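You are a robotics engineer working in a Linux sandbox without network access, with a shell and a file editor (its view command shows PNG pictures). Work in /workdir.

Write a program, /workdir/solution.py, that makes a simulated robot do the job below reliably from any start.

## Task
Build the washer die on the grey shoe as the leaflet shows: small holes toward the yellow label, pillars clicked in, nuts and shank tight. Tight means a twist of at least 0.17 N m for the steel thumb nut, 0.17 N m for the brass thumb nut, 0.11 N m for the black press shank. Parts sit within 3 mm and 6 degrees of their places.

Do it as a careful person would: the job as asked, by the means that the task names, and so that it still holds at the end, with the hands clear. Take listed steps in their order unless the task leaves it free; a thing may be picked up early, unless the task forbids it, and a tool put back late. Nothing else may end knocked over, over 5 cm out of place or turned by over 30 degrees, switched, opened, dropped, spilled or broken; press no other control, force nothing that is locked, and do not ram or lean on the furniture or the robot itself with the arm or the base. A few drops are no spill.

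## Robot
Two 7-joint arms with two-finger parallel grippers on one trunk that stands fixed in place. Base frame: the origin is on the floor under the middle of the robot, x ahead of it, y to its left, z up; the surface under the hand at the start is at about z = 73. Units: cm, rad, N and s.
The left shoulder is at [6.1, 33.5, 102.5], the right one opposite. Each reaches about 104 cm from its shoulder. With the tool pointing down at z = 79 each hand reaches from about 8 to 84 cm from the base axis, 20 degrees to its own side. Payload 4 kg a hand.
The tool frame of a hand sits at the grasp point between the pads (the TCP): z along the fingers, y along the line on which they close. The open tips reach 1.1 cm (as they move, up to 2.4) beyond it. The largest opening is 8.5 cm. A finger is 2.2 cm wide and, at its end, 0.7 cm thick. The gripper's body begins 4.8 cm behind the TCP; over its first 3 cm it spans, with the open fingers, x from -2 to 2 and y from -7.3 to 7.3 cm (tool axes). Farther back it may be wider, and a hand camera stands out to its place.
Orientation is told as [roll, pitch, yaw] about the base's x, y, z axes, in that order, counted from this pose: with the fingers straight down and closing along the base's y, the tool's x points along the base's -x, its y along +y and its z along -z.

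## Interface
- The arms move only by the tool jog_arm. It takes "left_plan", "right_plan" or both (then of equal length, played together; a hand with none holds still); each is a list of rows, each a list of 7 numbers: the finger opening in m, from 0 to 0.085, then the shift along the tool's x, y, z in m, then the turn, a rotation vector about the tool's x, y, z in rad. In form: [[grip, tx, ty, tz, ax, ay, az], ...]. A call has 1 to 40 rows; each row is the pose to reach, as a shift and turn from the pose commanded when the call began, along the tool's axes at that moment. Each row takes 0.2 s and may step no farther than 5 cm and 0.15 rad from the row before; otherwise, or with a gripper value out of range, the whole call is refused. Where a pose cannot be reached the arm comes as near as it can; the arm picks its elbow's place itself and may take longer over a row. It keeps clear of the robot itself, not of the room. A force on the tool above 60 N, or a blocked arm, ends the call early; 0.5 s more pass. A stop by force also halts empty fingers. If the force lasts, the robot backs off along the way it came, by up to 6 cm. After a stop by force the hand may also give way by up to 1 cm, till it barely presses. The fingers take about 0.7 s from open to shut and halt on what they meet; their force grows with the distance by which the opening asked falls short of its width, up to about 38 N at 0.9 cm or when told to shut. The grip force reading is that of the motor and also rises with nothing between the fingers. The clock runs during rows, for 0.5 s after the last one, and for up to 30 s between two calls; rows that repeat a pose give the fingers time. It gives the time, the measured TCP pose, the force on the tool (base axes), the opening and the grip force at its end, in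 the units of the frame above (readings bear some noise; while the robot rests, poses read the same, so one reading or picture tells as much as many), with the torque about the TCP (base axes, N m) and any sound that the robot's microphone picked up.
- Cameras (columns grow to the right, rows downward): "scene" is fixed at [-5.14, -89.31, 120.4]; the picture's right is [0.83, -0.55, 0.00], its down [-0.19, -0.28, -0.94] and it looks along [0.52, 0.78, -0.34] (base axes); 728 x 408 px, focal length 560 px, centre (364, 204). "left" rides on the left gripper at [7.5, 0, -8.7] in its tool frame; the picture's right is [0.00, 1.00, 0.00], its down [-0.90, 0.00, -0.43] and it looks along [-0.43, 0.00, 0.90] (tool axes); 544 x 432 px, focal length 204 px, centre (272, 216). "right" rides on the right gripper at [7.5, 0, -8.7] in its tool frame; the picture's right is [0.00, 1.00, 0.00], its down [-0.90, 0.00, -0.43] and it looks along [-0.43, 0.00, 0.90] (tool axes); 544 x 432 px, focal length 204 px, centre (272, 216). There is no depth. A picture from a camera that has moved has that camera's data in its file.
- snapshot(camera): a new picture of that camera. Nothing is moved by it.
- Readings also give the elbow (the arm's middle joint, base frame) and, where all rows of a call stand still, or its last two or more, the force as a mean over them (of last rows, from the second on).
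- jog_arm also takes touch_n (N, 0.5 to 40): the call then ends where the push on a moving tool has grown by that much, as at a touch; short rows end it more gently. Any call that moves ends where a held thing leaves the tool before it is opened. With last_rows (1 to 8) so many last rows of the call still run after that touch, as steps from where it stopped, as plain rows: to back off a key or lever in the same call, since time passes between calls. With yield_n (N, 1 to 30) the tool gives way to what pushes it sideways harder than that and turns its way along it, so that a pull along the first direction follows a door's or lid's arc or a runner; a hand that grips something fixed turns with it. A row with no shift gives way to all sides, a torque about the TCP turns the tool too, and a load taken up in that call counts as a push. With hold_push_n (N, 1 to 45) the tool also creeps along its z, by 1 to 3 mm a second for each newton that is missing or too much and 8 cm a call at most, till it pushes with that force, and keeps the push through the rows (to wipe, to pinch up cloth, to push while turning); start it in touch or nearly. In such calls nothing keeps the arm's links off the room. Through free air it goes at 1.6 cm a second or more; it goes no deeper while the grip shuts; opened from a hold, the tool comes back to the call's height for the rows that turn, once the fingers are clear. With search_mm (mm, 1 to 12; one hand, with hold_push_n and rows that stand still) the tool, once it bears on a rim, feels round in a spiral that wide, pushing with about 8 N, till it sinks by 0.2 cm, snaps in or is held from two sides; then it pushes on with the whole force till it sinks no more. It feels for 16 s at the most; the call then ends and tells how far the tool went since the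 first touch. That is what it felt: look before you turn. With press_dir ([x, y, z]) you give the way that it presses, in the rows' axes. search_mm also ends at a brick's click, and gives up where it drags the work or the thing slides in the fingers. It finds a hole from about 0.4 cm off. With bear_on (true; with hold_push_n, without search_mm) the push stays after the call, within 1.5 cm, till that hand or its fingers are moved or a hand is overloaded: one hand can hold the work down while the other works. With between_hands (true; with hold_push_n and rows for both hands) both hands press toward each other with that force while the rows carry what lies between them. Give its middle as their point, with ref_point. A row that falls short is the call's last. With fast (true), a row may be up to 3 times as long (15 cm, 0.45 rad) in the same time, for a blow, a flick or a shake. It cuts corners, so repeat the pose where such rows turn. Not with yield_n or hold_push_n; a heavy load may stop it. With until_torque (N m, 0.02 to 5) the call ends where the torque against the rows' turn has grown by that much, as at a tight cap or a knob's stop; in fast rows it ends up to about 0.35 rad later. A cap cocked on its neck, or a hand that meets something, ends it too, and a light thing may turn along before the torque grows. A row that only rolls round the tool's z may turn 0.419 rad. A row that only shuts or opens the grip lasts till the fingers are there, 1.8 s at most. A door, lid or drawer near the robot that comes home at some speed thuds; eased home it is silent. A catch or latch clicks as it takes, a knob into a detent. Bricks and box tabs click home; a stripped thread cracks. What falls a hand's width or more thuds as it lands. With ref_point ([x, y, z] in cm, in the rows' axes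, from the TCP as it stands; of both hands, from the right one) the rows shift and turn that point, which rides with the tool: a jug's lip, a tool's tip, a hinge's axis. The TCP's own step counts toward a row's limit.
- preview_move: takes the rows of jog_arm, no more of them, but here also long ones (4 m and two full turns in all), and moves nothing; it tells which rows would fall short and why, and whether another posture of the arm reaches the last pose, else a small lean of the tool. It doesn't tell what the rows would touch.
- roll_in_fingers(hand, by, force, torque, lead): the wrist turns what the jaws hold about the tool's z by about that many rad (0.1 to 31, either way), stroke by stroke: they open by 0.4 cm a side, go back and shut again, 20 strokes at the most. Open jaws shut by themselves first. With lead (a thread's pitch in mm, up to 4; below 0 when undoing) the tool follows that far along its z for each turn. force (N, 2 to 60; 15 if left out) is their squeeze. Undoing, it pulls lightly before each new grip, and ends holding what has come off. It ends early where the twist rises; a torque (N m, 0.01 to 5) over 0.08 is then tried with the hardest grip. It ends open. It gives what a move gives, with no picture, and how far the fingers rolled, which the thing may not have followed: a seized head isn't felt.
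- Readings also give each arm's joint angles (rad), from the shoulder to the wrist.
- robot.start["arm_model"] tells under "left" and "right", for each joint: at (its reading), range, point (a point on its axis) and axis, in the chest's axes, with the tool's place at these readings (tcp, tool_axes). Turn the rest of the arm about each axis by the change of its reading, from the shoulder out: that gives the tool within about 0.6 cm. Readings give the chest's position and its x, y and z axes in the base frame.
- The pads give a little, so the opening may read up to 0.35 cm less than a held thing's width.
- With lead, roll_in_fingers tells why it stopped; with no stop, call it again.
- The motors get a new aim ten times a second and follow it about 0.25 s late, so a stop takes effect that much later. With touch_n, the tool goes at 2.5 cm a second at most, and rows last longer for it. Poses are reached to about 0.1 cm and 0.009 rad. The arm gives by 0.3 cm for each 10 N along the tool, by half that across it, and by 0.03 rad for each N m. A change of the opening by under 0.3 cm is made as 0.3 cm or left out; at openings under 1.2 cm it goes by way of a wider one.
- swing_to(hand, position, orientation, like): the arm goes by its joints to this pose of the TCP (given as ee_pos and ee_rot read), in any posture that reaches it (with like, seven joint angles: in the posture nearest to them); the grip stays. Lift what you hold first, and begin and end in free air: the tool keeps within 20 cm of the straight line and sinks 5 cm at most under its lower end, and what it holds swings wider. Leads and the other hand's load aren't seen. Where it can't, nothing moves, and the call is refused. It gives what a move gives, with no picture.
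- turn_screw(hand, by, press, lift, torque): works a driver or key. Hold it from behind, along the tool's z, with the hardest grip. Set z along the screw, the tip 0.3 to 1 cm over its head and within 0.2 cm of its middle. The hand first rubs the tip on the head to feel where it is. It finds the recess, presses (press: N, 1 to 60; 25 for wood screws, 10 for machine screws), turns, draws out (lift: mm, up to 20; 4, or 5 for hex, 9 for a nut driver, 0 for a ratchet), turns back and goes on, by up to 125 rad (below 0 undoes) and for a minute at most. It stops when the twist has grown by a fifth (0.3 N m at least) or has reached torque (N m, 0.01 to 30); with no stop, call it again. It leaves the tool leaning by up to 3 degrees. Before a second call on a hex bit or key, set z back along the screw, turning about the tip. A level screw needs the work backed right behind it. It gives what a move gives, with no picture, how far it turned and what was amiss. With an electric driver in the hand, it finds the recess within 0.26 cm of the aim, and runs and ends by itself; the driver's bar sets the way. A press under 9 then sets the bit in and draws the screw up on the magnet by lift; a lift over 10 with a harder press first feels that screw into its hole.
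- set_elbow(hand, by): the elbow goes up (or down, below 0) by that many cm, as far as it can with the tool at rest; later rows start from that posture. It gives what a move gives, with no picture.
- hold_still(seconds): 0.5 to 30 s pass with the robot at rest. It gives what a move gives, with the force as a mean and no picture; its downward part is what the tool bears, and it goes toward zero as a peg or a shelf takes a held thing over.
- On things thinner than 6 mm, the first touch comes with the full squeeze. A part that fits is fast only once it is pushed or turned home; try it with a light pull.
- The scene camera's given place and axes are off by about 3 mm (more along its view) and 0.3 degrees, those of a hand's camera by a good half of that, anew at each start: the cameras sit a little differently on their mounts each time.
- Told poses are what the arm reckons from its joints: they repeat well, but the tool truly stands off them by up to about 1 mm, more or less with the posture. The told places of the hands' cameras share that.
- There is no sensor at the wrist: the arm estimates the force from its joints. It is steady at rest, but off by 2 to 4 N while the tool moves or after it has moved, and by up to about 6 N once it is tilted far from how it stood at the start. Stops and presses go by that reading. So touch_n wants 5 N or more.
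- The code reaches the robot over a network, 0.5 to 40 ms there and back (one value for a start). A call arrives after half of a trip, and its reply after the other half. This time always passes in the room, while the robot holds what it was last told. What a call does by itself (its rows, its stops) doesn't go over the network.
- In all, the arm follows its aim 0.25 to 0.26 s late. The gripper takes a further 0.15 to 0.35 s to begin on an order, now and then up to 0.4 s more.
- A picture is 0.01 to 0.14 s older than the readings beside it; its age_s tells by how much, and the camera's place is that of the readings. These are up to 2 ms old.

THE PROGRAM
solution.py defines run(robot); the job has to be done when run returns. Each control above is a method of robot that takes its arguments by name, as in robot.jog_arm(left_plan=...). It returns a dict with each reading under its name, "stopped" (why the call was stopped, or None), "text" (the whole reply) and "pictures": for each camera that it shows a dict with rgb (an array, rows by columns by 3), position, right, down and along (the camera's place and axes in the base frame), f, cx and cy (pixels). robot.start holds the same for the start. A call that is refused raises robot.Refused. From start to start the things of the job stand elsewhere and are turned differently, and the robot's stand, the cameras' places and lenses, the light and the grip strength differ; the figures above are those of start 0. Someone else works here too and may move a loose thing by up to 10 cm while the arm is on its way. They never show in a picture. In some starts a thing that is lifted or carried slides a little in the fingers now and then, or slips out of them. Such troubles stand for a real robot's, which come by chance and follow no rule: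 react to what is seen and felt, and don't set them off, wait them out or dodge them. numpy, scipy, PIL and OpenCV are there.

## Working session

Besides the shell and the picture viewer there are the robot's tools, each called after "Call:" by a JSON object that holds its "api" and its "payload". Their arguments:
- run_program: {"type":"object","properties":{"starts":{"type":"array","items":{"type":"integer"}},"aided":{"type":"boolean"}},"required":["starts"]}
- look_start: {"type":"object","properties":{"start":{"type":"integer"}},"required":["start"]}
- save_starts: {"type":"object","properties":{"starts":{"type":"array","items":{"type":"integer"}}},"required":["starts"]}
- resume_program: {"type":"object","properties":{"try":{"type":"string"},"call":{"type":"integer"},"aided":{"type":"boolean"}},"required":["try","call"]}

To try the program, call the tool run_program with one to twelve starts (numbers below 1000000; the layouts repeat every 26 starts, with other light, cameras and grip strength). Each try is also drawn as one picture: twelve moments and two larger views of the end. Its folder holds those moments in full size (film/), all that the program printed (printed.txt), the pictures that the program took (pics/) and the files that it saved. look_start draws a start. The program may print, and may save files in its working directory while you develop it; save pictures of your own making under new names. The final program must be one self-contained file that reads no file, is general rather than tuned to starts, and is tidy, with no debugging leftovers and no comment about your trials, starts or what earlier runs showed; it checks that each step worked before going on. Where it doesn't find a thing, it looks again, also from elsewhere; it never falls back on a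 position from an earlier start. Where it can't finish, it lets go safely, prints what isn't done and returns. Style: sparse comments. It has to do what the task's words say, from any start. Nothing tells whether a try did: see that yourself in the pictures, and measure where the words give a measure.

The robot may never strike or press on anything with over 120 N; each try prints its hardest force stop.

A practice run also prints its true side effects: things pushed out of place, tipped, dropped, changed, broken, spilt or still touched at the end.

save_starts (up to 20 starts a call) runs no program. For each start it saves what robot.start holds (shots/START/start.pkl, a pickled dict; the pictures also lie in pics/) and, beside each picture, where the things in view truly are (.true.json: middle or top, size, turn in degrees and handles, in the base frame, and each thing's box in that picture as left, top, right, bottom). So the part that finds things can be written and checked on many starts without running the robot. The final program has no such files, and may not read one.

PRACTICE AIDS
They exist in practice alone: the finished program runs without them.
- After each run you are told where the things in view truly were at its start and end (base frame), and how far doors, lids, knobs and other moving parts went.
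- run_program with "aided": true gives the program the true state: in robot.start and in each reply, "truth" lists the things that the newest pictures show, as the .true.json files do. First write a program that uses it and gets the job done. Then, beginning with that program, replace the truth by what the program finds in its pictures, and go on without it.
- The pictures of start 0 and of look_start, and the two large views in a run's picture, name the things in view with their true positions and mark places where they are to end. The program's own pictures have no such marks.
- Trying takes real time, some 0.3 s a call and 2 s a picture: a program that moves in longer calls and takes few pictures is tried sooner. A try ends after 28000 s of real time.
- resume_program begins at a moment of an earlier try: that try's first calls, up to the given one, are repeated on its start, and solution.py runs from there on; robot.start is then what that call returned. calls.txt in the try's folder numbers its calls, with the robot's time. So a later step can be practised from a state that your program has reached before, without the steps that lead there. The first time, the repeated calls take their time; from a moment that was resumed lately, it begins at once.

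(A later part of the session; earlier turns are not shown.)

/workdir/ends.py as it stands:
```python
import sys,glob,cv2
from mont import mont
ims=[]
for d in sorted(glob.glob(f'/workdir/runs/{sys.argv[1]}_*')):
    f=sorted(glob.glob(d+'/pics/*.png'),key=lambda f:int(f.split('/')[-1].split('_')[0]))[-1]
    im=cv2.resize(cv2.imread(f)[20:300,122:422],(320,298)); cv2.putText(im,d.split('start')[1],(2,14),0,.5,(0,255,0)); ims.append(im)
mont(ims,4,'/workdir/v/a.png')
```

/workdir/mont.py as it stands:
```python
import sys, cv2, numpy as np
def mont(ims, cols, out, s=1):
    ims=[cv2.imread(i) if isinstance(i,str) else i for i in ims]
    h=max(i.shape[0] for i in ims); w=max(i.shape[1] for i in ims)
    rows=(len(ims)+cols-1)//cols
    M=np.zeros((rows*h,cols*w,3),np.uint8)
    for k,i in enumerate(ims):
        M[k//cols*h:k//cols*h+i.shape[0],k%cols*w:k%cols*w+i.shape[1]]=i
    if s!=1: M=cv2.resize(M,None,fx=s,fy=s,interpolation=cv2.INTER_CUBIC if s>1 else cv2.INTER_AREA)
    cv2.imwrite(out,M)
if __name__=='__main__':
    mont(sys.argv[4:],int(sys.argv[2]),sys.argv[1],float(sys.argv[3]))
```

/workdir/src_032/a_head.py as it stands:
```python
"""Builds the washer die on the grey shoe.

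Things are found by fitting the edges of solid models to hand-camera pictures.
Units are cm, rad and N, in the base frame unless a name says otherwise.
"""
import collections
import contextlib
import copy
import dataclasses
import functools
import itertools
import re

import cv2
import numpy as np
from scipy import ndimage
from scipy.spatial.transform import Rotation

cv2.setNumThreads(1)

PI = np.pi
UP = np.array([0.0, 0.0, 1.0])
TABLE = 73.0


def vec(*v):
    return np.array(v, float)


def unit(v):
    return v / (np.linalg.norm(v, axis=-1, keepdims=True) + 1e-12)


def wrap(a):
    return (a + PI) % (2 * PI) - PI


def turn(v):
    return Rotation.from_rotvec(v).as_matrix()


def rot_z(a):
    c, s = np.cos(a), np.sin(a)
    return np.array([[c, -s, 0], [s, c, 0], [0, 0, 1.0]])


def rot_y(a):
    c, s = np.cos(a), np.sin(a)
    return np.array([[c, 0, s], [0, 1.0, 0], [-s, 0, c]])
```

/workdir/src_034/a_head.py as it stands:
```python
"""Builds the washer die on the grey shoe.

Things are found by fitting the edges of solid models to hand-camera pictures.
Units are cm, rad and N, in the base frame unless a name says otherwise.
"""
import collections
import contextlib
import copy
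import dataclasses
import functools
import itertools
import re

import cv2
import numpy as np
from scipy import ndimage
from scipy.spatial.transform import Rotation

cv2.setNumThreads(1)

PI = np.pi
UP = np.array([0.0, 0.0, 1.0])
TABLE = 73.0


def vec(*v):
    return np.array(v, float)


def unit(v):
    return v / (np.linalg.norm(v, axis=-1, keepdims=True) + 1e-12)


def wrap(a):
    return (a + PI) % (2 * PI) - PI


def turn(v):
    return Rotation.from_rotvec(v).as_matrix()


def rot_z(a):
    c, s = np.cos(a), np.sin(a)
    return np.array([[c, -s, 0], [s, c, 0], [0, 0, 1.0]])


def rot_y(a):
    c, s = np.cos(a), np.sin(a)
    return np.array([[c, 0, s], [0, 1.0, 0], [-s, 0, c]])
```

View /workdir/v/a.png

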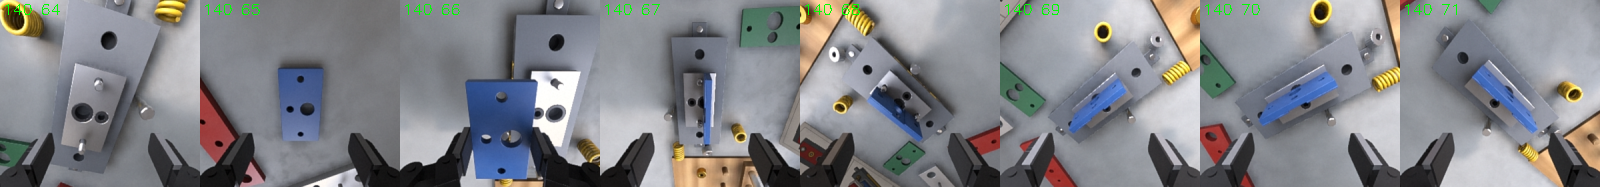

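```bash
cd /workdir && cat src/i_grasp.py; cat src/e_kinds.py
```

```text
# ---------------------------------------------------------------- grasps

SPINS = np.arange(24) * PI / 12
MOST_LEAN = 1.0


def box_points(box, pitch):
    sides = [np.linspace(a, b, int(np.ceil(abs(b - a) / pitch)) + 1) for a, b in np.reshape(box, (3, 2))]
    p = np.stack(np.meshgrid(*sides), -1).reshape(-1, 3)
    return p[((p == p.min(0)) | (p == p.max(0))).any(1)]


@functools.lru_cache(None)
def hand_points(width):
    """Points on the fingers and on the rest of the hand, in the tool's frame."""
    y, tip = width / 2, tip_length(width)
    fingers = [(-1.1, 1.1, y, y + 0.7, tip - 0.6, tip), (-1.1, 1.1, y, y + 1.3, tip - 3.9, tip - 0.6)]
    body = [(-1.4, 1.4, y + 0.5, y + 3.1, tip - 5.5, tip - 3.9), (-1.9, 1.9, 0, y / 2 + 5, -7.8, -4.8),
            (-1.9, 1.9, 4, 7.1, -9.8, -6.3), (-3.8, 3.8, 0, 3.8, -14, -7.8), (6.3, 9.9, 0, 2.3, -12, -8.1),
            (-5.3, -3, 0, 2, -12, -8.5)]
    wrist = [(-4.7, 4.7, 0, 4.7, -36, -14), (4.7, 8, 0, 4.5, -20, -16)]
    halves = ([box_points(b, 0.35) for b in fingers],
              [box_points(b, 0.9) for b in body] + [box_points(b, 2.4) for b in wrist])
    return [np.vstack(half + [p * (1, -1, 1) for p in half]) for half in halves]


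def room(p, R, widths, relief):
    """The margin that the hand keeps when it comes straight down to a pose; 0 if it would touch."""
    fingers, body = (np.vstack([hand_points(round(w, 1))[k] for w in widths]) @ R.T + p for k in (0, 1))
    kept = 0
    for margin in (0.12, 0.35, 0.7):
        if (fingers[:, 2] < relief.at(fingers, margin) + 0.1).any():
            break
        if (body[:, 2] < relief.at(body, margin + 0.4) + 0.4).any():
            break
        kept = margin
    return kept


class Grasp:
    """The tool's pose in a part's frame, set by a point of the pads that lies on the part's axis."""

    def __init__(self, kind, slant, across, depth, height, cost, yaw=0.0):
        self.kind, self.slant, self.across, self.cost = kind, slant, across, cost
        self.R = tool_axes(yaw, slant)
        self.width, self.contact = 5.4, 1.0
        if kind.round:
            z = np.arange(0.025, kind.height, 0.05)
            x, _, down = (np.outer(z - height, UP) @ self.R + (across, 0, -depth)).T
            radii = sum(r * ((z >= z0) & (z < z1)) for _, _, r, z0, z1 in kind.solid.rods)
            on_pads = (np.abs(x) < 1.1) & (down < 0) & (down > -3.7)
            self.width = 2 * radii[(np.abs(x) < 1.2) & (down < 0.1)].max(initial=0.4)
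            self.contact = 0.05 * (on_pads & (2 * radii > self.width - 0.01)).sum()
        self.t = UP * height - self.R @ vec(across, 0, tip_length(self.width) - depth)
        self.low = height - depth * np.cos(slant) - 1.1 * np.sin(abs(slant)) + across * np.sin(slant)
        self.slack = 0.8 * min(3.5, kind.height - self.low)  # how far the part can slide down and stay held
        self.hover = max(2.5, self.slack + 0.8)

    def on(self, thing):
        return thing.world(self.t), thing.R @ self.R

    def part(self, p, R):
        """The part as it sits in a tool at this pose."""
        axes = R @ self.R.T
        return Thing(self.kind, axes, p - axes @ self.t)


class EndGrasp(Grasp):
    """A turned part on its side, held by its ends with the tips that deep past its axis."""

    def __init__(self, kind, sense, depth, cost):
        super().__init__(kind, PI / 2, 0, depth, kind.height / 2, cost)
        self.width, self.contact = kind.height, 1.0
        self.R = np.array([[0, 0, 1], [sense, 0, 0], [0, sense, 0]], float)
        self.t = UP * kind.height / 2 - self.R[:, 2] * (tip_length(self.width) - depth)


@functools.lru_cache(None)
def grasps(kind):
    """All ways to hold a kind, the best first."""
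    found = []
    if not kind.round:
        for yaw, slant, across in itertools.product((0, PI), (0, 0.2, -0.2, 0.35, -0.35), (0, 1, -1, 2, -2)):
            height = kind.hold + (1.1 - across * np.sign(slant)) * np.sin(abs(slant))
            found.append(Grasp(kind, slant, across, 0, height, 5 * abs(slant) + abs(across), yaw))
            if not slant:
                found.append(Grasp(kind, 0, across, 0, kind.height - 0.48, 1.5 + abs(across), yaw))
        return sorted(found, key=lambda g: g.cost)
    for across, rise in itertools.product((0, 0.35, -0.35, 0.7, -0.7), (0, 0.3, -0.3, -1.0)):
        if 0.15 <= kind.hold + rise <= kind.height - 0.35:
            found.append(Grasp(kind, 0, across, 0, kind.hold + rise, 3 * abs(across) + 2 * abs(rise)))
    pads = [(0.5, 0.3), (0.3, 0.7), (0, 0.3), (-0.3, 0.25), (-0.7, 0.25)] + [(-0.1, 0), (-0.35, 0)] * kind.squat
    for slant, sign in itertools.product((0.25, 0.5, 0.68, 0.85, 1.2, PI / 2, 1.9, 2.4), (1, -1)):
        for n, (forward, depth) in enumerate(pads):
            heights = [kind.hold + depth * np.cos(slant) + (1.1 - forward) * np.sin(slant), 0.62 * kind.height]
            heights += [0.48 * kind.height] * kind.squat
            if slant > 1:
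                heights = kind.height * (vec(0.5, 0.72, 0.3, 0.92) if slant < 2 else vec(0.35))
            for m, height in enumerate(heights):
                cost = 0.5 + 2.5 * slant + 0.15 * n + 0.5 * m
                found.append(Grasp(kind, sign * slant, sign * forward, depth, height, cost))
    if kind.height < OPEN - 2:
        found += [EndGrasp(kind, sense, depth, 7 - depth) for sense in (1, -1) for depth in (0.55, 0.2)]
    for grasp in found:
        grasp.cost += 3 * max(0, 0.8 - grasp.contact)
    return sorted((g for g in found if g.contact > 0.29), key=lambda g: g.cost)


def stances(thing):
    """The poses of a part that are the same to look at; in the first its y axis is level."""
    if not thing.kind.round:
        return [thing.spun(a) for a in ((0, PI) if thing.kind is TOP else (0,))]
    ends = [thing, thing.reversed()] if thing.kind.two_ended else [thing]
    ends = [t for t in ends if t.R[2, 2] > -0.5 or not t.kind.two_ended]
    return [t.spun(a + (np.arctan2(t.R[2, 1], t.R[2, 0]) if abs(t.R[2, 2]) < 0.999 else -t.yaw))
            for t in ends for a in SPINS]


def best_stance(arm, grasp, poses, relief, rise, play):
    """Of a part's poses the one at which the arm holds it best: cost, pose, room for the fingers."""
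    best = np.inf, None, 0
    for pose in poses:
        p, R = grasp.on(pose)
        if R[2, 2] > -np.cos(MOST_LEAN) or abs(R[2, 1]) > 0.55:
            continue
        if not (arm.kin.reaches(p, R) and arm.kin.reaches(p + UP * rise, R)):
            continue
        cost, gap = np.inf, 0
        for wider in play:
            margin = room(p, R, (grasp.width, min(OPEN, grasp.width + wider)), relief)
            if margin:
                cost, gap = min((cost, gap), (2.5 * (0.7 - margin) + 0.6 * (play[0] - wider) + 4 * abs(R[2, 1]), wider))
            if margin == 0.7:
                break
        if cost < best[0]:
            low, comfort = arm.kin.posture(p, R)
            high, more = arm.kin.posture(p + UP * rise, R, low)
            cost += 0.5 * (comfort + more)
            if cost < best[0] and np.abs(low - high).max() < 1.0:
                best = cost, pose, gap
    return best


# ---------------------------------------------------------------- the things

class Kind:
    """hold: height over the foot at which the finger tips take it; slant: how far the hand may lean in fitting it."""

    def __init__(self, name, solid, colour, count=1, hold=0.2, slant=0.0, two_ended=False):
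        self.name, self.solid, self.colour, self.count = name, solid, colour, count
        self.hold, self.slant, self.two_ended = hold, slant, two_ended
        self.round = len(solid.boxes) == 0
        self.side_solid = Solid(rods=solid.rods, pitch=0.2, outline=True) if self.round else solid
        self.height = solid.rods[:, 4].max() if self.round else solid.boxes[0, 5]
        self.squat = bool(self.round and self.height < 2)
        self.lying = min(map(rot_y, PI / 2 + np.arange(-15, 16) / 100),
                         key=lambda R: ((solid.middle - solid.points) @ R[2]).max())


def turned(*steps, bore=0):
    """A turned part from (radius, top) steps."""
    tops = [0] + [top for _, top in steps]
    rods = [(0, 0, r, z0, z1) for (r, z1), z0 in zip(steps, tops)]
    return Solid(rods=rods, bores=[(0, 0, bore, 0, tops[-1])] if bore else (), pitch=0.2)


def plate(length, thick, holes, rods=()):
    return Solid([(-length / 2, length / 2, -2.7, 2.7, 0, thick)], rods, [(*h, 0, thick) for h in holes])


def pair(x, *rest):
    return [(x, 0, *rest), (-x, 0, *rest)]


# Ranges of lightness, yellowness and redness.
COLOURS = {'grey': ((-0.65, 2), (-0.25, 0.22), (-0.08, 0.1)), 'black': ((-4, -0.45), (-0.25, 0.25), (-0.08, 0.1)),
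           'brass': ((-2, 2), (0.35, 2), (-0.12, 0.12)), 'yellow': ((-2, 2), (0.6, 2), (-0.5, -0.1)),
           'gold': ((-2, 2), (0.35, 2), (-0.2, 0.15)),
           'red': ((-2, 2), (0, 2), (0.4, 2)), 'green': ((-2, 2), (-0.25, 0.4), (-1, -0.25)),
           'blue': ((-2, 2), (-2, -0.35), (-0.4, 0.1)), 'any': ((-9, 9),) * 3}
STUD_X, PILLAR_X, LARGE_Y, SMALL_Y = 4.0, 8.0, 0.9, -1.4
RACK_Y, RACK_FLOOR, RACK_TOP = 8.82, 0.9, 2.7

SHOE = Kind('shoe', Solid([(-10.5, 10.5, -4.5, 4.5, 0, 2.2), (10.5, 12.85, -1.15, 1.15, 0, 0.5),
                           (-12.85, -10.5, -1.15, 1.15, 0, 0.5)],
                          pair(STUD_X, 0.39, 2.2, 5.2) + pair(11.7, 0.45, 0.5, 1.0),
                          pair(PILLAR_X, 0.85, 0.6, 2.2)), 'grey')
BOARD = Kind('board', Solid([(-13.5, 13.5, -11, 11, 0, 0.9), (-12.15, 12.15, 7.06, 10.58, 0.9, RACK_TOP)],
                            [(x, 2.55, 0.73, 0.9, RACK_TOP) for x in (-10, -4)],
                            [(x, RACK_Y, r, 0.9, RACK_TOP) for x, r in
                             ((-10.5, 0.85), (-5.5, 0.85), (-0.5, 0.62), (4.5, 0.93), (10, 0.62))], 0.35), 'any')
LEAFLET = Kind('leaflet', Solid([(0, 0.15, -21.1, 21.1, 0, 29.7)], pitch=0.5), 'any')
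LEAFLET_LEAN = 0.48
LEAFLET.solid.lumps.append(np.array(list(itertools.product((13, 19.5), (-21.1, 21.1), (0, 24)))) @ rot_y(LEAFLET_LEAN))
DIE = Kind('die plate', plate(10.4, 1.2, pair(STUD_X, 0.44) + [(0, LARGE_Y, 1.28), (0, SMALL_Y, 0.85)]), 'grey')
STRIPPER = Kind('stripper plate',
                plate(10.4, 1.0, pair(STUD_X, 0.44) + [(0, LARGE_Y, 0.98), (0, SMALL_Y, 0.49)]), 'blue')
SPACER = Kind('spacer plate',
              plate(10.4, 0.8, pair(STUD_X, 0.44) + [(0, LARGE_Y, 1.3), (0, -1.46, 0.85)]), 'green', hold=0.16)
HOLDER = Kind('punch plate', plate(20, 1.2, pair(PILLAR_X, 1.19) + [(0, LARGE_Y, 0.93), (0, SMALL_Y, 0.63)],
                                   pair(STUD_X, 0.39, 1.2, 4.2)), 'grey')
TOP = Kind('top plate', plate(20, 1.2, pair(PILLAR_X, 1.19) + pair(STUD_X, 0.44) + [(0, 0, 0.62)]), 'red')
LARGE_RING = Kind('large die ring', turned((1.25, 1.2), bore=0.89), 'black', 1, 0.55, two_ended=True)
SMALL_RING = Kind('small die ring', turned((0.8, 1.2), bore=0.4), 'black', 1, 0.55, two_ended=True)
STEEL_NUT = Kind('steel thumb nut', turned((1.2, 1.4), bore=0.44), 'grey', 2, 0.45, two_ended=True)
BRASS_NUT = Kind('brass thumb nut', turned((1.2, 1.4), bore=0.44), 'gold', 2, 0.5, two_ended=True)
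PILLAR = Kind('guide pillar', turned((0.6, 0.2), (0.8, 9.8), (0.6, 10)), 'any', 2, 6.5, 0.8, True)
SPRING = Kind('die spring', turned((1.27, 4.0), bore=0.92), 'yellow', 2, 2.1, 0.55, True)
SPRING.side_solid = Solid(rods=[(0, 0, 1.22, 0.1, 3.9)], pitch=0.2, outline=True, coiled=True)
BUSH = Kind('guide bush', turned((1.48, 0.6), (1.14, 3.93), bore=0.85), 'brass', 2, 1.6, 0.55)
LARGE_PUNCH = Kind('large punch', turned((0.9, 4.1), (1.2, 4.87)), 'grey', 1, 3.9, 0.3)
SMALL_PUNCH = Kind('small punch', turned((0.4, 2.0), (0.6, 4.1), (0.75, 4.87)), 'grey', 1, 3.9, 0.8)
SHANK = Kind('press shank', turned((0.52, 0.92), (1.2, 5.05)), 'black', 1, 3.0)

PLATES = (DIE, STRIPPER, SPACER, HOLDER, TOP)
RINGS = (LARGE_RING, SMALL_RING)
PUNCHES = (LARGE_PUNCH, SMALL_PUNCH)
POLISHED = (PILLAR, BUSH, *PUNCHES)
ROUNDS = (*RINGS, STEEL_NUT, BRASS_NUT, SPRING, BUSH, *PUNCHES, SHANK, PILLAR)


class Thing:
    """A kind at a pose: R holds its axes as columns, t is the middle of its foot."""

    def __init__(self, kind, R, t):
        self.kind, self.R, self.t = kind, np.array(R), np.array(t, float)
        self.solid = kind.solid if abs(R[2, 2]) > 0.7 else kind.side_solid
        self.score, self.fitted = 0.0, False
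        self.guided = False  # supposed to be on its way into a seat

    def world(self, p):
        return p @ self.R.T + self.t

    def local(self, p):
        return (p - self.t) @ self.R

    def distance(self, p, hollow=True):
        return self.solid.distance(self.local(p), hollow)

    def copy(self, kind=None):
        return Thing(kind or self.kind, self.R, self.t)

    def moved(self, shift):
        return Thing(self.kind, self.R, self.t + shift)

    def spun(self, angle):
        return Thing(self.kind, self.R @ rot_z(angle), self.t)

    def reversed(self):
        return Thing(self.kind, self.R @ rot_y(PI), self.world(UP * self.kind.height))

    def tilted(self, spin):
        R = turn(spin) @ self.R
        return Thing(self.kind, R, self.middle - R @ self.solid.middle)

    def righted(self, share):
        """The thing with that share of its tilt taken away."""
        return self.tilted(unit(np.cross(self.R[:, 2], UP)) * self.tilt * share)

    def carried(self, before, after):
        """The thing as it goes along when another one moves from before to after."""
        return Thing(self.kind, after.R @ before.R.T @ self.R, after.world(before.local(self.t)))

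    @property
    def points(self):
        return self.world(self.solid.points)

    @property
    def middle(self):
        return self.world(self.solid.middle)

    @property
    def yaw(self):
        return np.arctan2(self.R[1, 0], self.R[0, 0])

    @property
    def tilt(self):
        return np.arccos(np.clip(self.R[2, 2], -1, 1))

    @property
    def level(self):
        return abs(self.R[2, 2]) > 0.998

    def __repr__(self):  #DBG
        return f'<{self.kind.name} {self.middle.round(2)} tilt {np.degrees(self.tilt):.0f} yaw {np.degrees(self.yaw):.1f} s {self.score:.2f}>'  #DBG
```

```bash
cd /workdir && python3 ends.py 034 && cp v/a.png v/e.png && python3 mid.py 034 2>&1 | cut -c1-220
```

```text
136 167 [(0, 48, 23.5), (49, 57, 339.0), (58, 60, 358.5), (68, 74, 543.0), (94, 98, 1245.3), (105, 109, 1382.5), (113, 122, 1577.3), (124, 133, 1699.5), (134, 147, 1789.8), (148, 156, 1857.0)]
137 149 [(0, 47, 10.9), (48, 56, 288.2), (57, 59, 308.2), (68, 74, 530.8), (101, 105, 1346.6), (114, 119, 1606.7), (120, 127, 1654.0), (130, 138, 1686.0)]
138 170 [(0, 47, 10.2), (48, 57, 290.5), (66, 73, 532.4), (75, 79, 670.5), (83, 88, 925.0), (89, 94, 998.7), (119, 124, 1760.3), (127, 134, 1904.6), (142, 151, 2132.6), (152, 160, 2190.5)]
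139 155 [(0, 45, 11.5), (46, 51, 266.9), (52, 60, 305.3), (69, 75, 506.2), (102, 112, 1322.9), (119, 128, 1506.8), (129, 132, 1541.4), (133, 141, 1584.3)]
140 175 [(0, 49, 12.2), (50, 57, 357.7)]
Traceback (most recent call last):
  File "/workdir/mid.py", line 25, in <module>
    im=cv2.resize(cv2.imread(fs[k-1])[70:290,152:392],(320,293)); cv2.putText(im,d[-3:]+f' {k-1}',(2,14),0,.5,(0,255,0)); L.append(im)
                                ~^~
TypeError: unsupported operand type(s) for -: 'NoneType' and 'int'
```

View /workdir/v/e.png

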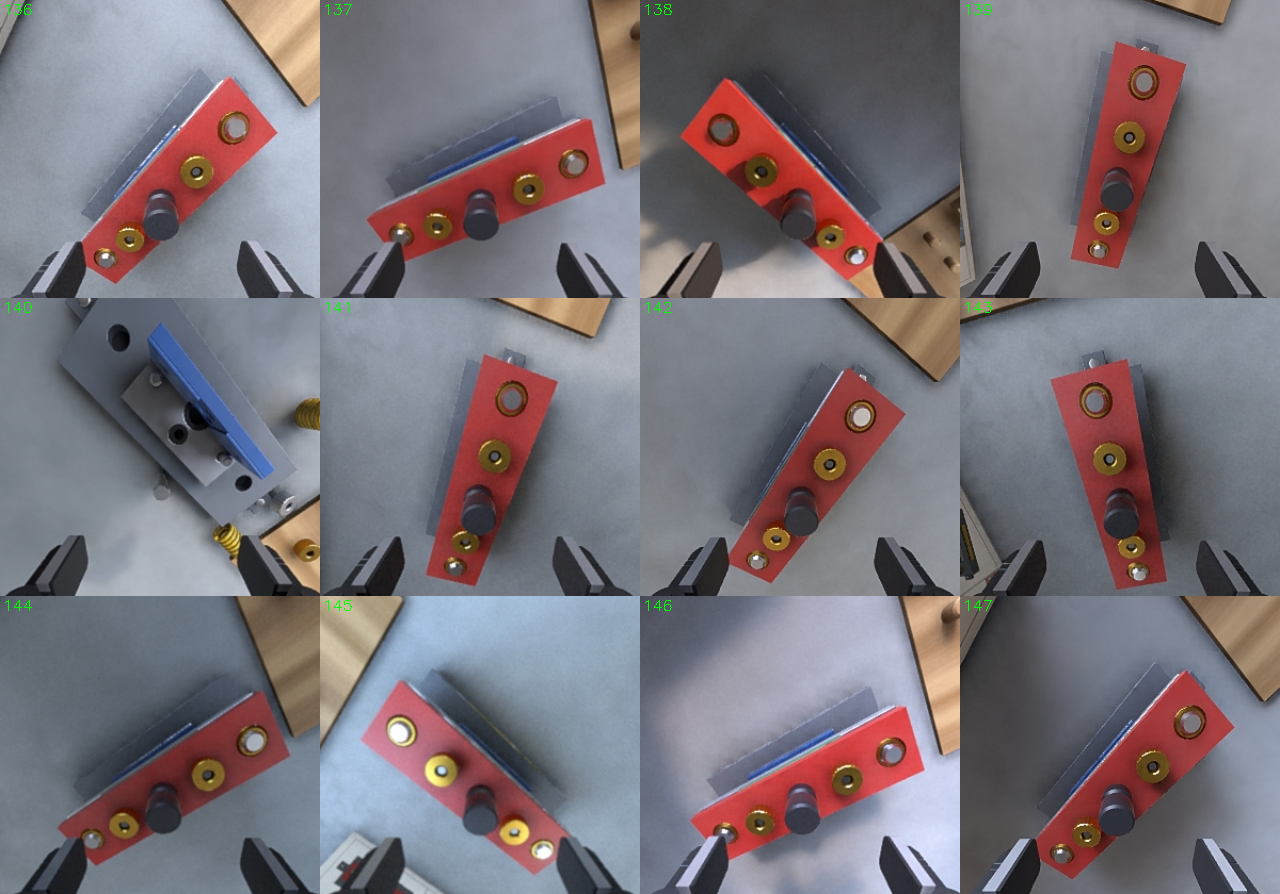

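View /workdir/v/a.png

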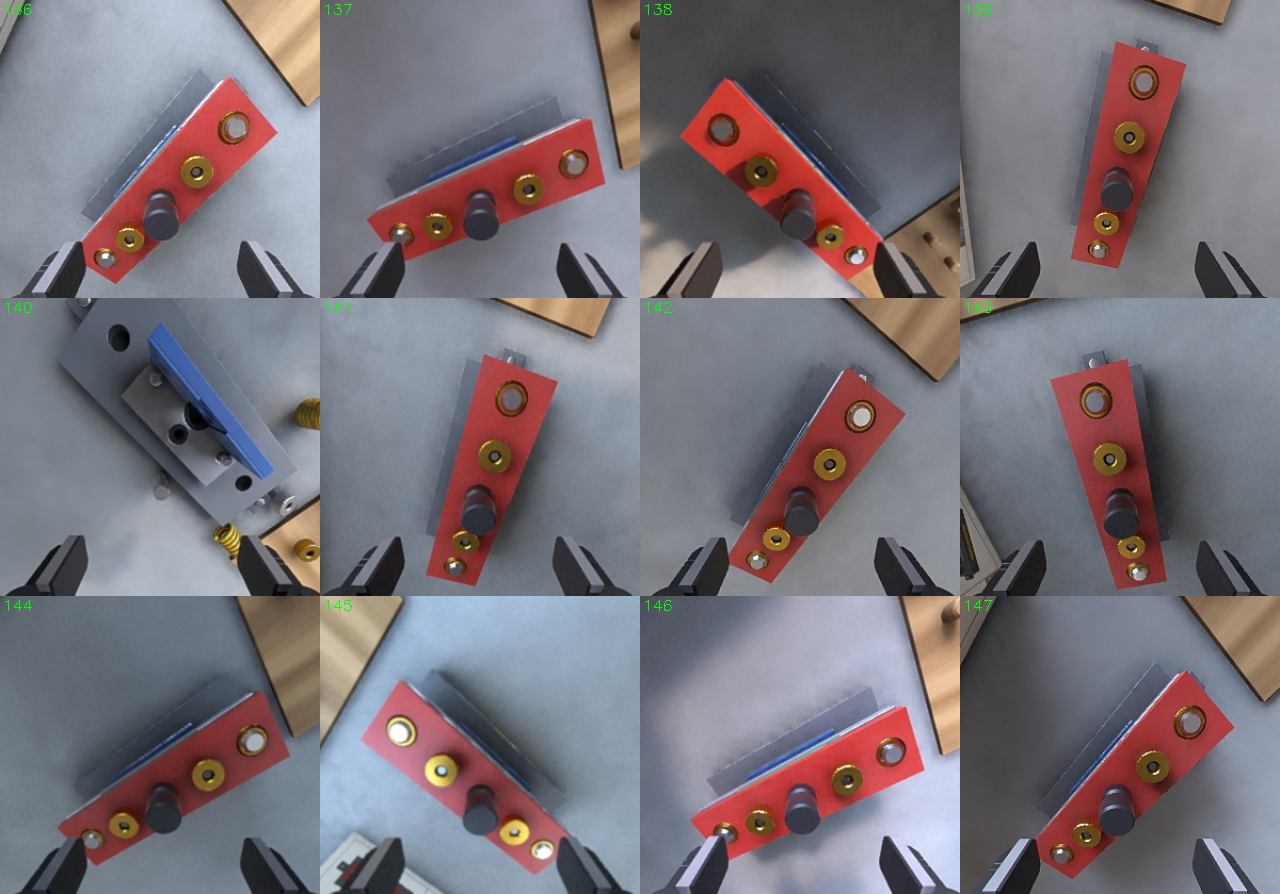

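View /workdir/v/b.png

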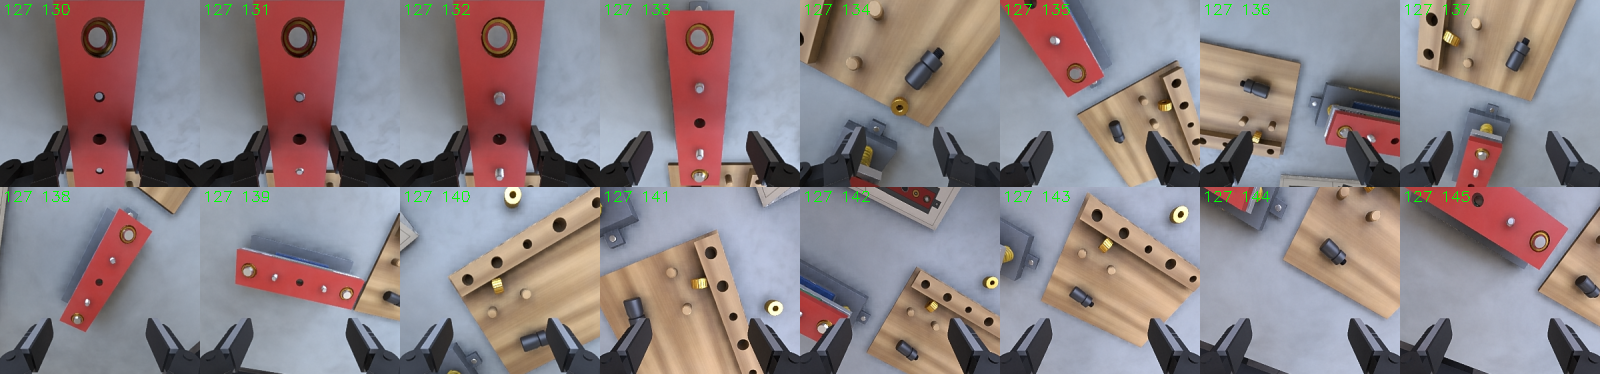

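```bash
cd /workdir && cat mid.py
```

```text
import sys,glob,cv2,numpy as np
from mont import mont
A=[];B=[]
for d in sorted(glob.glob(f'/workdir/runs/{sys.argv[1]}_*')):
    fs=sorted(glob.glob(d+'/pics/*.png'),key=lambda f:int(f.split('/')[-1].split('_')[0]))
    calls=[l.split() for l in open(d+'/calls.txt')]
    s=''.join({'snapshot':'S','swing_to':'w','jog_arm':'j','roll_in_fingers':'R'}[c[3]] for c in calls)
    snaps=[i for i,c in enumerate(s) if c=='S']
    fs=fs[-len(snaps):]
    # runs of >=4 looks with few jogs between
    eps=[];cur=[0]
    for k in range(1,len(snaps)):
        if s[snaps[k-1]:snaps[k]].count('j')<=3: cur.append(k)
        else:
            if len(cur)>=3: eps.append((cur[0],cur[-1],float(calls[snaps[cur[0]]][1])))
            cur=[k]
    print(d[-3:],len(snaps),eps)
    k0=eps[0][1]
    def first(test,k0):
        for k in range(k0,len(fs)):
            im=cv2.imread(fs[k])[150:260,222:322].astype(float); b,g,r=np.moveaxis(im,2,0)
            if test(r,g,b).mean()>.25: return k
    kb=first(lambda r,g,b:(b>1.7*r)&(b>1.25*g),k0); kg=first(lambda r,g,b:(g>1.35*r)&(g>1.1*b),kb+20)
    for k,L in((kb,A),(kg,B)):
        im=cv2.resize(cv2.imread(fs[k-1])[70:290,152:392],(320,293)); cv2.putText(im,d[-3:]+f' {k-1}',(2,14),0,.5,(0,255,0)); L.append(im)
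mont(A,4,'/workdir/v/a.png');mont(B,4,'/workdir/v/b.png')
```

```bash
cd /workdir && sed -i 's/        im=cv2.resize(cv2.imread(fs\[k-1\])/        k=k or len(fs); im=cv2.resize(cv2.imread(fs[k-1])/; s/kb+20)/(kb or 0)+20)/' mid.py && python3 mid.py 034 2>&1 | tail -7 | cut -c1-220
```

```text
141 140 [(0, 45, 10.0), (46, 53, 280.6), (63, 69, 507.5), (96, 105, 1267.4), (112, 121, 1459.1), (122, 130, 1497.4)]
142 154 [(0, 45, 10.4), (46, 53, 262.3), (62, 68, 447.9), (71, 74, 513.2), (75, 80, 559.2), (103, 106, 1344.3), (111, 116, 1473.0), (125, 134, 1670.1), (135, 143, 1720.3)]
143 144 [(0, 47, 23.3), (48, 56, 319.8), (65, 71, 468.6), (98, 108, 1260.4), (116, 125, 1469.2), (126, 134, 1503.5)]
144 173 [(0, 47, 10.3), (48, 57, 312.6), (58, 63, 333.7), (70, 76, 482.6), (91, 96, 1092.3), (108, 113, 1391.9), (119, 128, 1550.8), (132, 137, 1638.2), (141, 150, 1748.5), (151, 159, 1798.2), (160, 163, 1858.9)]
145 148 [(0, 45, 10.3), (46, 54, 273.3), (63, 69, 466.0), (75, 78, 698.3), (100, 110, 1265.6), (118, 127, 1474.5), (128, 136, 1522.8)]
146 147 [(0, 46, 10.9), (47, 55, 337.6), (66, 72, 619.5), (88, 92, 1274.2), (102, 109, 1442.6), (118, 127, 1693.5), (128, 136, 1726.7)]
147 143 [(0, 48, 10.3), (49, 57, 302.9), (66, 72, 480.3), (99, 103, 1270.2), (112, 119, 1538.2), (122, 131, 1578.2)]
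```

View /workdir/v/a.png

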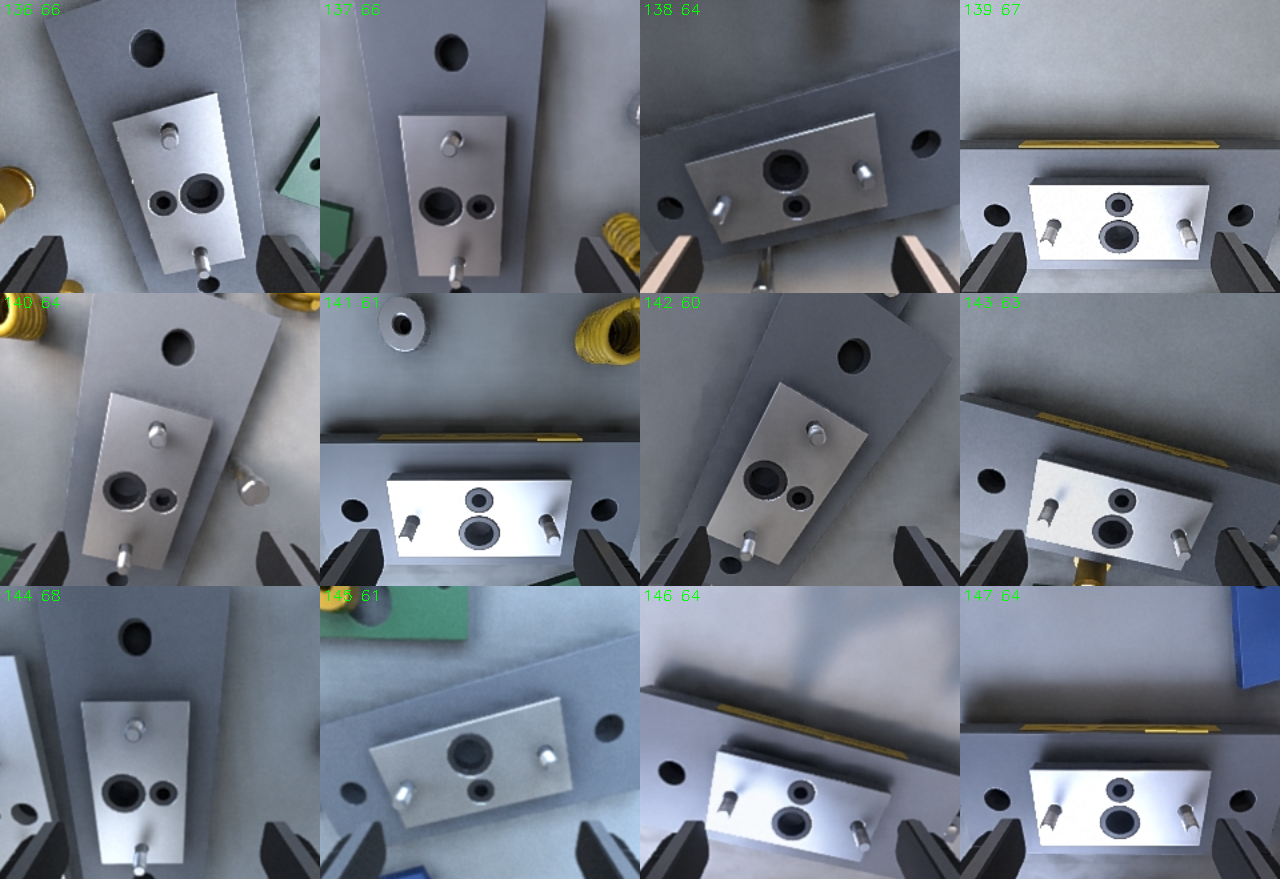

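View /workdir/v/b.png

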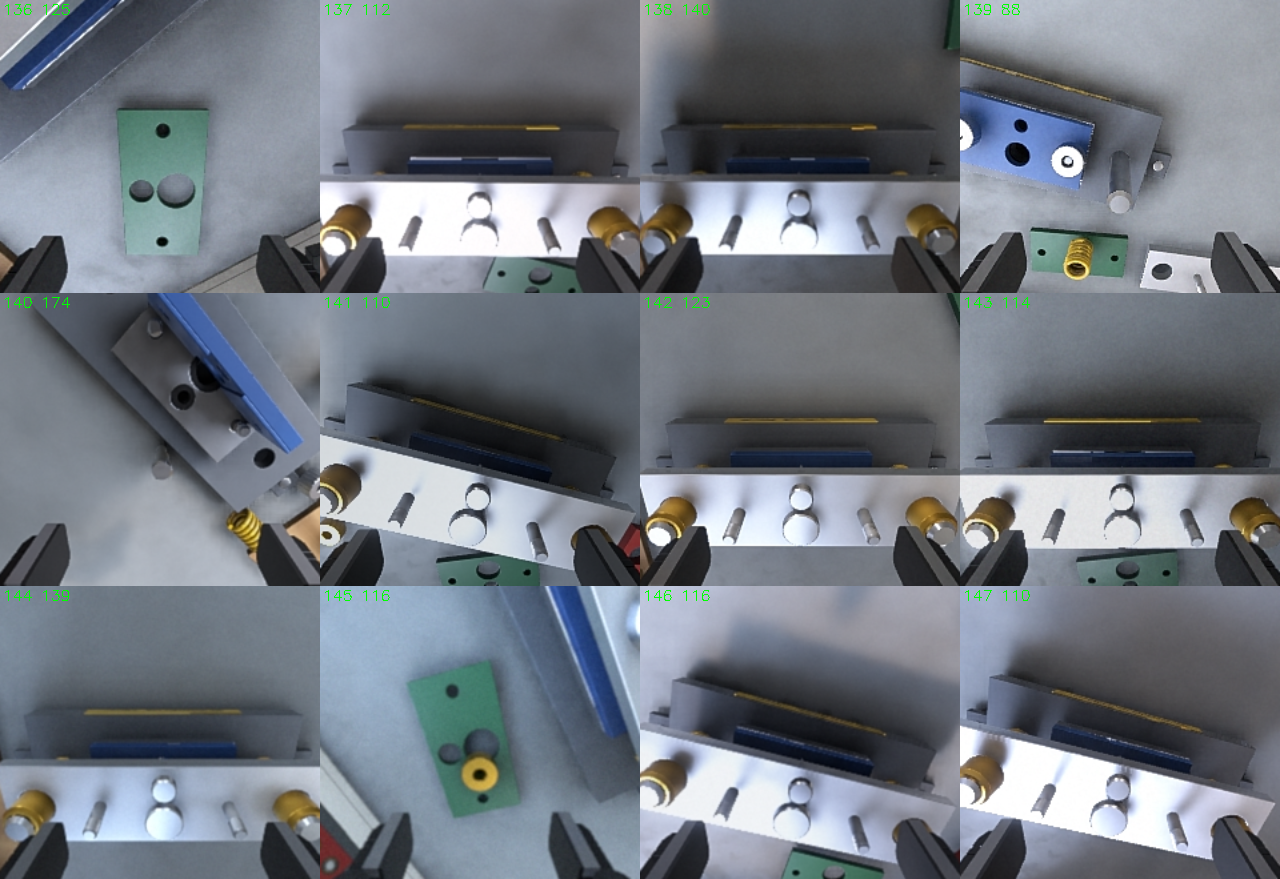

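```bash
cd /workdir; sed -n '/^class Arm/,$p' src/d_arm.py; cat src/f_fit.py | sed -n 1,140p; grep -n "def rot_" -A3 src/a_head.py
```

```text
class Arm:
    """One arm. aim and aim_axes follow the commanded pose, pos and axes the measured one."""

    GIVE = 0.085  # cm for each N

    def __init__(self, robot, side):
        self.robot, self.side = robot, side
        self.kin = Kinematics(robot.start, side)
        self.mount = np.zeros(6)
        self.grip, self.load, self.clicks = OPEN, None, 0
        self.read(robot.start)
        self.aim, self.aim_axes = self.pos.copy(), self.axes.copy()

    def read(self, reply):
        def get(key):
            return np.array(reply[f'{self.side}_{key}'], float)
        self.pos, self.joints, self.width = get('ee_pos'), get('joint angles'), float(get('width'))
        self.axes = Rotation.from_euler('xyz', get('ee_rot')).as_matrix() @ DOWN
        self.stopped, self.text = reply['stopped'], reply['text']
        self.extra = get('force'), get('ft_torque'), float(get('finger_force')), reply['time']  #DBG

    def call(self, name, p, R, **args):
        """Makes a call that is meant to end at a pose."""
        before = self.pos
        try:
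            self.read(getattr(self.robot, name)(**args))
        except self.robot.Refused as refusal:
            log('refused', refusal)  #DBG
            raise Trouble(f'the {self.side} arm cannot go there: {refusal}') from None
        trace(self, name, args)  #DBG
        self.clicks += 'snap' in self.text or 'click' in self.text
        way = unit(p - self.aim)
        self.aim, self.aim_axes = p, R
        if self.stopped:
            self.aim = p + way * ((self.pos - p) @ way)
            self.catch_up(0.4)
        if self.load and self.width < self.load.width - 0.6:
            kind, self.load = self.load.kind, None
            raise Lost('slipped out', kind, (before + self.pos) / 2)

    def catch_up(self, slack=0.2):
        """In free air the measured pose tells where the commanded one is."""
        self.aim = np.where(np.abs(self.pos - self.aim) > slack, self.pos, self.aim)
        if np.abs(self.axes - self.aim_axes).max() > 0.03:
            self.aim_axes = self.axes

    def follow(self, poses, **options):
        """Runs one row for each pose; True if nothing stopped it."""
        rows = [[self.grip / 100, *((p - self.aim) @ self.aim_axes / 100).tolist(),
                 *Rotation.from_matrix(self.aim_axes.T @ R).as_rotvec().tolist()] for p, R in poses]
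        self.call('jog_arm', *poses[-1], **{self.side + '_plan': rows}, **options)
        return not self.stopped

    def move(self, p=None, R=None, grip=None, step=2.0, rest=0, **options):
        p = self.aim if p is None else np.array(p, float)
        R = self.aim_axes if R is None else R
        self.grip = self.grip if grip is None else float(np.clip(grip, 0, OPEN))
        shift, spin = p - self.aim, Rotation.from_matrix(R @ self.aim_axes.T).as_rotvec()
        n = int(min(40 - rest, np.ceil(max(np.linalg.norm(shift) / step, np.linalg.norm(spin) / 0.1, 0.1))))
        shares = [k / n for k in range(1, n + 1)] + [1] * rest
        return self.follow([(self.aim + s * shift, turn(s * spin) @ self.aim_axes) for s in shares], **options)

    def lift(self, by, step=2.0):
        self.move(vec(*self.aim[:2], self.pos[2] + by), step=step)
        self.catch_up()

    def lower(self, z, step=0.25, force=6):
        """Goes down to a height; False if it meets something, felt twice at the same place."""
        last = None
        for _ in range(5):
            if self.move(vec(*self.aim[:2], z), step=step, touch_n=force) or self.pos[2] < z + 0.08:
                return True
            if last is not None and self.pos[2] > last - 0.15:
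                break
            last = self.pos[2]
        return False

    def ease(self):
        """Stops pushing on whatever holds the tool off its aim."""
        off = self.pos - self.aim
        if np.abs(off).max() > 0.13:
            self.move(self.pos - np.clip(off, -0.06, 0.06), step=0.3)

    def fingers(self, width):
        self.move(grip=width, rest=1)

    def swing(self, p, R, q, splits=2):
        """Goes by the joints; a long or refused way is taken in halves."""
        if not splits or np.abs(q - self.joints).max() < 2.6:
            try:
                rpy = Rotation.from_matrix(R @ DOWN).as_euler('xyz')
                self.call('swing_to', p, R, hand=self.side, position=p.tolist(), orientation=rpy.tolist(),
                          like=q.tolist())
            except Trouble as trouble:
                if not splits or isinstance(trouble, Lost):
                    raise
            else:
                self.catch_up(0.3)
                if np.linalg.norm(self.pos - p) > 1.0:
                    raise Trouble(f'the {self.side} arm was stopped on its way')
                return
        half = (self.joints + q) / 2
        self.swing(*self.kin.forward(half)[:2], half, splits - 1)
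        self.swing(p, R, q, splits - 1)

    def legs(self, p0, q0, p1, R1, q1, depth=3):
        """Splits a swing into as many legs as keep the tool near the straight line."""
        tcp, tool = self.kin.forward((q0 + q1) / 2)[:2]
        middle = (p0 + p1) / 2
        off = tcp - middle
        if depth == 0 or (-0.8 < off[2] < 3 and np.linalg.norm(off) < 6):
            return [(p1, R1, q1)]
        q = self.kin.polish((q0 + q1) / 2, middle, tool)
        if np.linalg.norm(self.kin.forward(q)[0] - middle) > 0.3 or not self.kin.within(q):
            return [(p1, R1, q1)]
        return self.legs(p0, q0, middle, tool, q, depth - 1) + self.legs(middle, q, p1, R1, q1, depth - 1)

    def press(self, force, shift=0.0):
        """Presses down with a force, and keeps it up over a level shift."""
        self.move(self.aim + shift, step=0.3, rest=7, hold_push_n=force, press_dir=(-UP @ self.aim_axes).tolist())
        self.aim = vec(*self.aim[:2], self.pos[2] - self.GIVE * force)

    def roll(self, by, **options):
        """Turns what is between the fingers; gives how far they rolled."""
        self.call('roll_in_fingers', self.aim, self.aim_axes, hand=self.side, by=by, **options)
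        self.grip, self.aim, self.aim_axes = self.width, self.pos, self.axes
        told = re.search(r'fingers rolled: (-?[\d.]+)', self.text)
        return abs(float(told.group(1))) if told else 0.0

    def look(self):
        picture = self.robot.snapshot(camera=self.side)['pictures'][self.side]
        rows, columns = np.indices(np.shape(picture['rgb'])[:2])
        fingers = (rows > 240) & (np.abs(columns - picture['cx']) > 8 * self.width - 1)
        return note_view(self, View(picture, self.mount, fingers | (rows > 345)), picture)  #DBG
        return View(picture, self.mount, fingers | (rows > 345))


# ---------------------------------------------------------------- fitting

def nearest_views(views, p, count):
    seeing = [v for v in views if v.shows(p[None])[0]]
    return sorted(seeing, key=lambda v: np.linalg.norm(v.eye - p))[:count]


def seen_edges(thing, view, others=()):
    p, t = thing.solid.edges(thing.local(view.eye))
    p, t = thing.world(p), t @ thing.R.T
    keep = view.shows(p)
    way = unit(view.eye - thing.middle)
    for other in others:
        off = other.middle - thing.middle
        apart = np.linalg.norm(off - way * max(0, off @ way))
        if other is not thing and keep.any() and apart < thing.solid.radius + other.solid.radius:
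            keep[keep] = ~other.solid.hides(other.local(p[keep]), other.local(view.eye))
    return p[keep], t[keep]


def seen_share(thing, view, others):
    return len(seen_edges(thing, view, others)[0]) / len(thing.solid.edges(thing.local(view.eye))[0])


def edge_rows(view, p, t, reach, coiled=False):
    """Per edge point: the change of its picture offset per cm of shift, the offset, the weight."""
    normal, offset, strength = view.edge_offsets(p, t, reach, coiled)
    c = (p - view.eye) @ view.axes
    rate = np.c_[normal, -(normal * c[:, :2]).sum(1) / c[:, 2]] * view.f / c[:, 2:]
    return rate @ view.axes.T, offset, strength


def robust_step(J, r, w, prior, moved, scale):
    step = np.zeros(J.shape[1])
    for _ in range(4):
        weights = w / (1 + ((r - J @ step) / scale) ** 2)
        step = np.linalg.solve(J.T @ (J * weights[:, None]) + np.diag(prior ** -2.0),
                               J.T @ (weights * r) - moved / prior ** 2)
    return step


def fit(thing, views, others=(), reaches=(3, 2, 1.5), shift=(1, 1, 0), spin=(0, 0, 1), frame=np.eye(3)):
    """Moves the thing onto the pictures' edges; shift and spin say how freely, in frame's axes."""
    prior, moved = np.r_[shift, spin] + 1e-5, np.zeros(6)
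    for reach in reaches:
        middle, rows = thing.middle, []
        for view in views:
            p, t = seen_edges(thing, view, others)
            if len(p) > 3:
                rate, offset, strength = edge_rows(view, p, t, reach, thing.solid.coiled)
                rows.append(np.c_[rate @ frame, np.cross(p - middle, rate) @ frame, offset, strength])
        if not rows:
            break
        rows = np.vstack(rows)
        step = robust_step(rows[:, :6], rows[:, 6], rows[:, 7], prior, moved, 0.3 * reach)
        moved += step
        thing.R = turn(frame @ step[3:]) @ thing.R
        thing.t = middle + frame @ step[:3] - thing.R @ thing.solid.middle
    return thing


def edge_match(view, p, t, coiled=False):
    """Per point: its place in the picture, its direction there, and from -1 to 1 how an edge runs along."""
    uv = view.project(p)
    d = view.project(p + 0.02 * t) - uv
    x, y = unit(d).T
    field = view.directions(uv, coiled)
    return uv, d, field[:, 0] * (y * y - x * x) - field[:, 1] * 2 * x * y


def agreement(thing, views, others=()):
    """From 0 to 1: how much of the thing's outline, on all its sides, lies on the pictures' edges."""
    total, count = np.zeros(4), np.zeros(4)
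    heading = np.arctan2(thing.R[1, 2], thing.R[0, 2]) if thing.kind.round and thing.tilt % PI > 1 else thing.yaw
    for view in views:
        p, t = seen_edges(thing, view, others)
        if len(p) > 3:
            uv, d, match = edge_match(view, p, t, thing.solid.coiled)
            known = sample(view.known, uv, cv2.INTER_NEAREST)
            x, y, _ = (np.cross(t, unit(p - view.eye)) @ rot_z(heading)).T
            out = (p - thing.middle) @ rot_z(heading)
            side = np.where(abs(x) > abs(y), out[:, 0] > 0, 2 + (out[:, 1] > 0))
            length = np.hypot(*d.T)
            total += np.bincount(side, match * length * (1 - known), 4)
            count += np.bincount(side, length * (1 - 0.7 * known), 4)
    if not count.any():
        return 0.0
    mean = total.sum() / count.sum()
    spare = 0.05 * count.sum()
    score = 0.6 * mean + 0.4 * ((total + spare * mean) / (count + spare)).min()
    if thing.kind in POLISHED and abs(thing.R[2, 2]) < 0.5:
        return 0.6 * score + 0.9 * gleam(thing, views, others)
    return score


def gleam(thing, views, others):
    """From 0 to 1: how much more sharply a polished rod is streaked than the ground beside it."""
    rates = [0.0]
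    for view in views:
        p, t = seen_edges(thing, view, others)
        side = np.abs(t @ thing.R[:, 2]) > 0.9
        p, t = p[side], t[side]
        out = (thing.local(p) * (1, 1, 0)) @ thing.R.T
        lines = [p - share * out for share in (0.25, 0.55, 0.85)] + [p + gap * unit(out) for gap in (0.45, 0.8)]
        if len(p):
            uv, _, match = edge_match(view, np.vstack(lines), np.vstack([t] * 5))
            streaks, known = np.maximum(match, 0).reshape(5, -1) ** 5, sample(view.known, uv).reshape(5, -1)
            rates += list(streaks[:3].mean(0) * (1 - known[:3].max(0)) - streaks[3:].mean(0))
    return max(0.0, np.mean(rates))


def tint(points, views):
    """Lightness, yellowness and redness at these points, as logarithms over the pictures' grey."""
    seen = [np.log((sample(v.image, v.project(points[v.shows(points)])) + 4) / v.grey) for v in views]
    r, g, b = np.vstack(seen + [np.zeros((1, 3))]).T
    yellow = (r + g) / 2 - b
    return np.median([(r + g + b) / 3, yellow, r - g - 0.36 * yellow], axis=1)


def hue_match(thing, views):
    low, high = np.array(COLOURS[thing.kind.colour]).T
    seen = tint(thing.world(thing.solid.core), views)
    off = (seen - np.clip(seen, low, high)) / (0.4, 0.2, 0.06)
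    return np.exp(-0.5 * off @ off)


def likeness(thing, views, others=()):
    return agreement(thing, views, others) * hue_match(thing, views)


def calibrate(things, views, mounts):
    """Fits the cameras' mounts together with things that lie flat on the table."""
    n = 3 * len(things)
    prior = np.r_[np.ones(n), np.tile([0.25, 0.25, 0.3, 0.004, 0.004, 0.004], len(mounts))]
    for reach in (8, 8, 6, 5, 4, 3, 2.5, 2, 1.5):
        blocks = []
        for view, (i, thing) in itertools.product(views, enumerate(things)):
            if np.linalg.norm(view.eye - thing.middle) > 40:
                continue
            p, t = seen_edges(thing, view)
42:def rot_z(a):
43-    c, s = np.cos(a), np.sin(a)
44-    return np.array([[c, -s, 0], [s, c, 0], [0, 0, 1.0]])
45-
--
47:def rot_y(a):
48-    c, s = np.cos(a), np.sin(a)
49-    return np.array([[c, 0, s], [0, 1.0, 0], [-s, 0, c]])
50-
```

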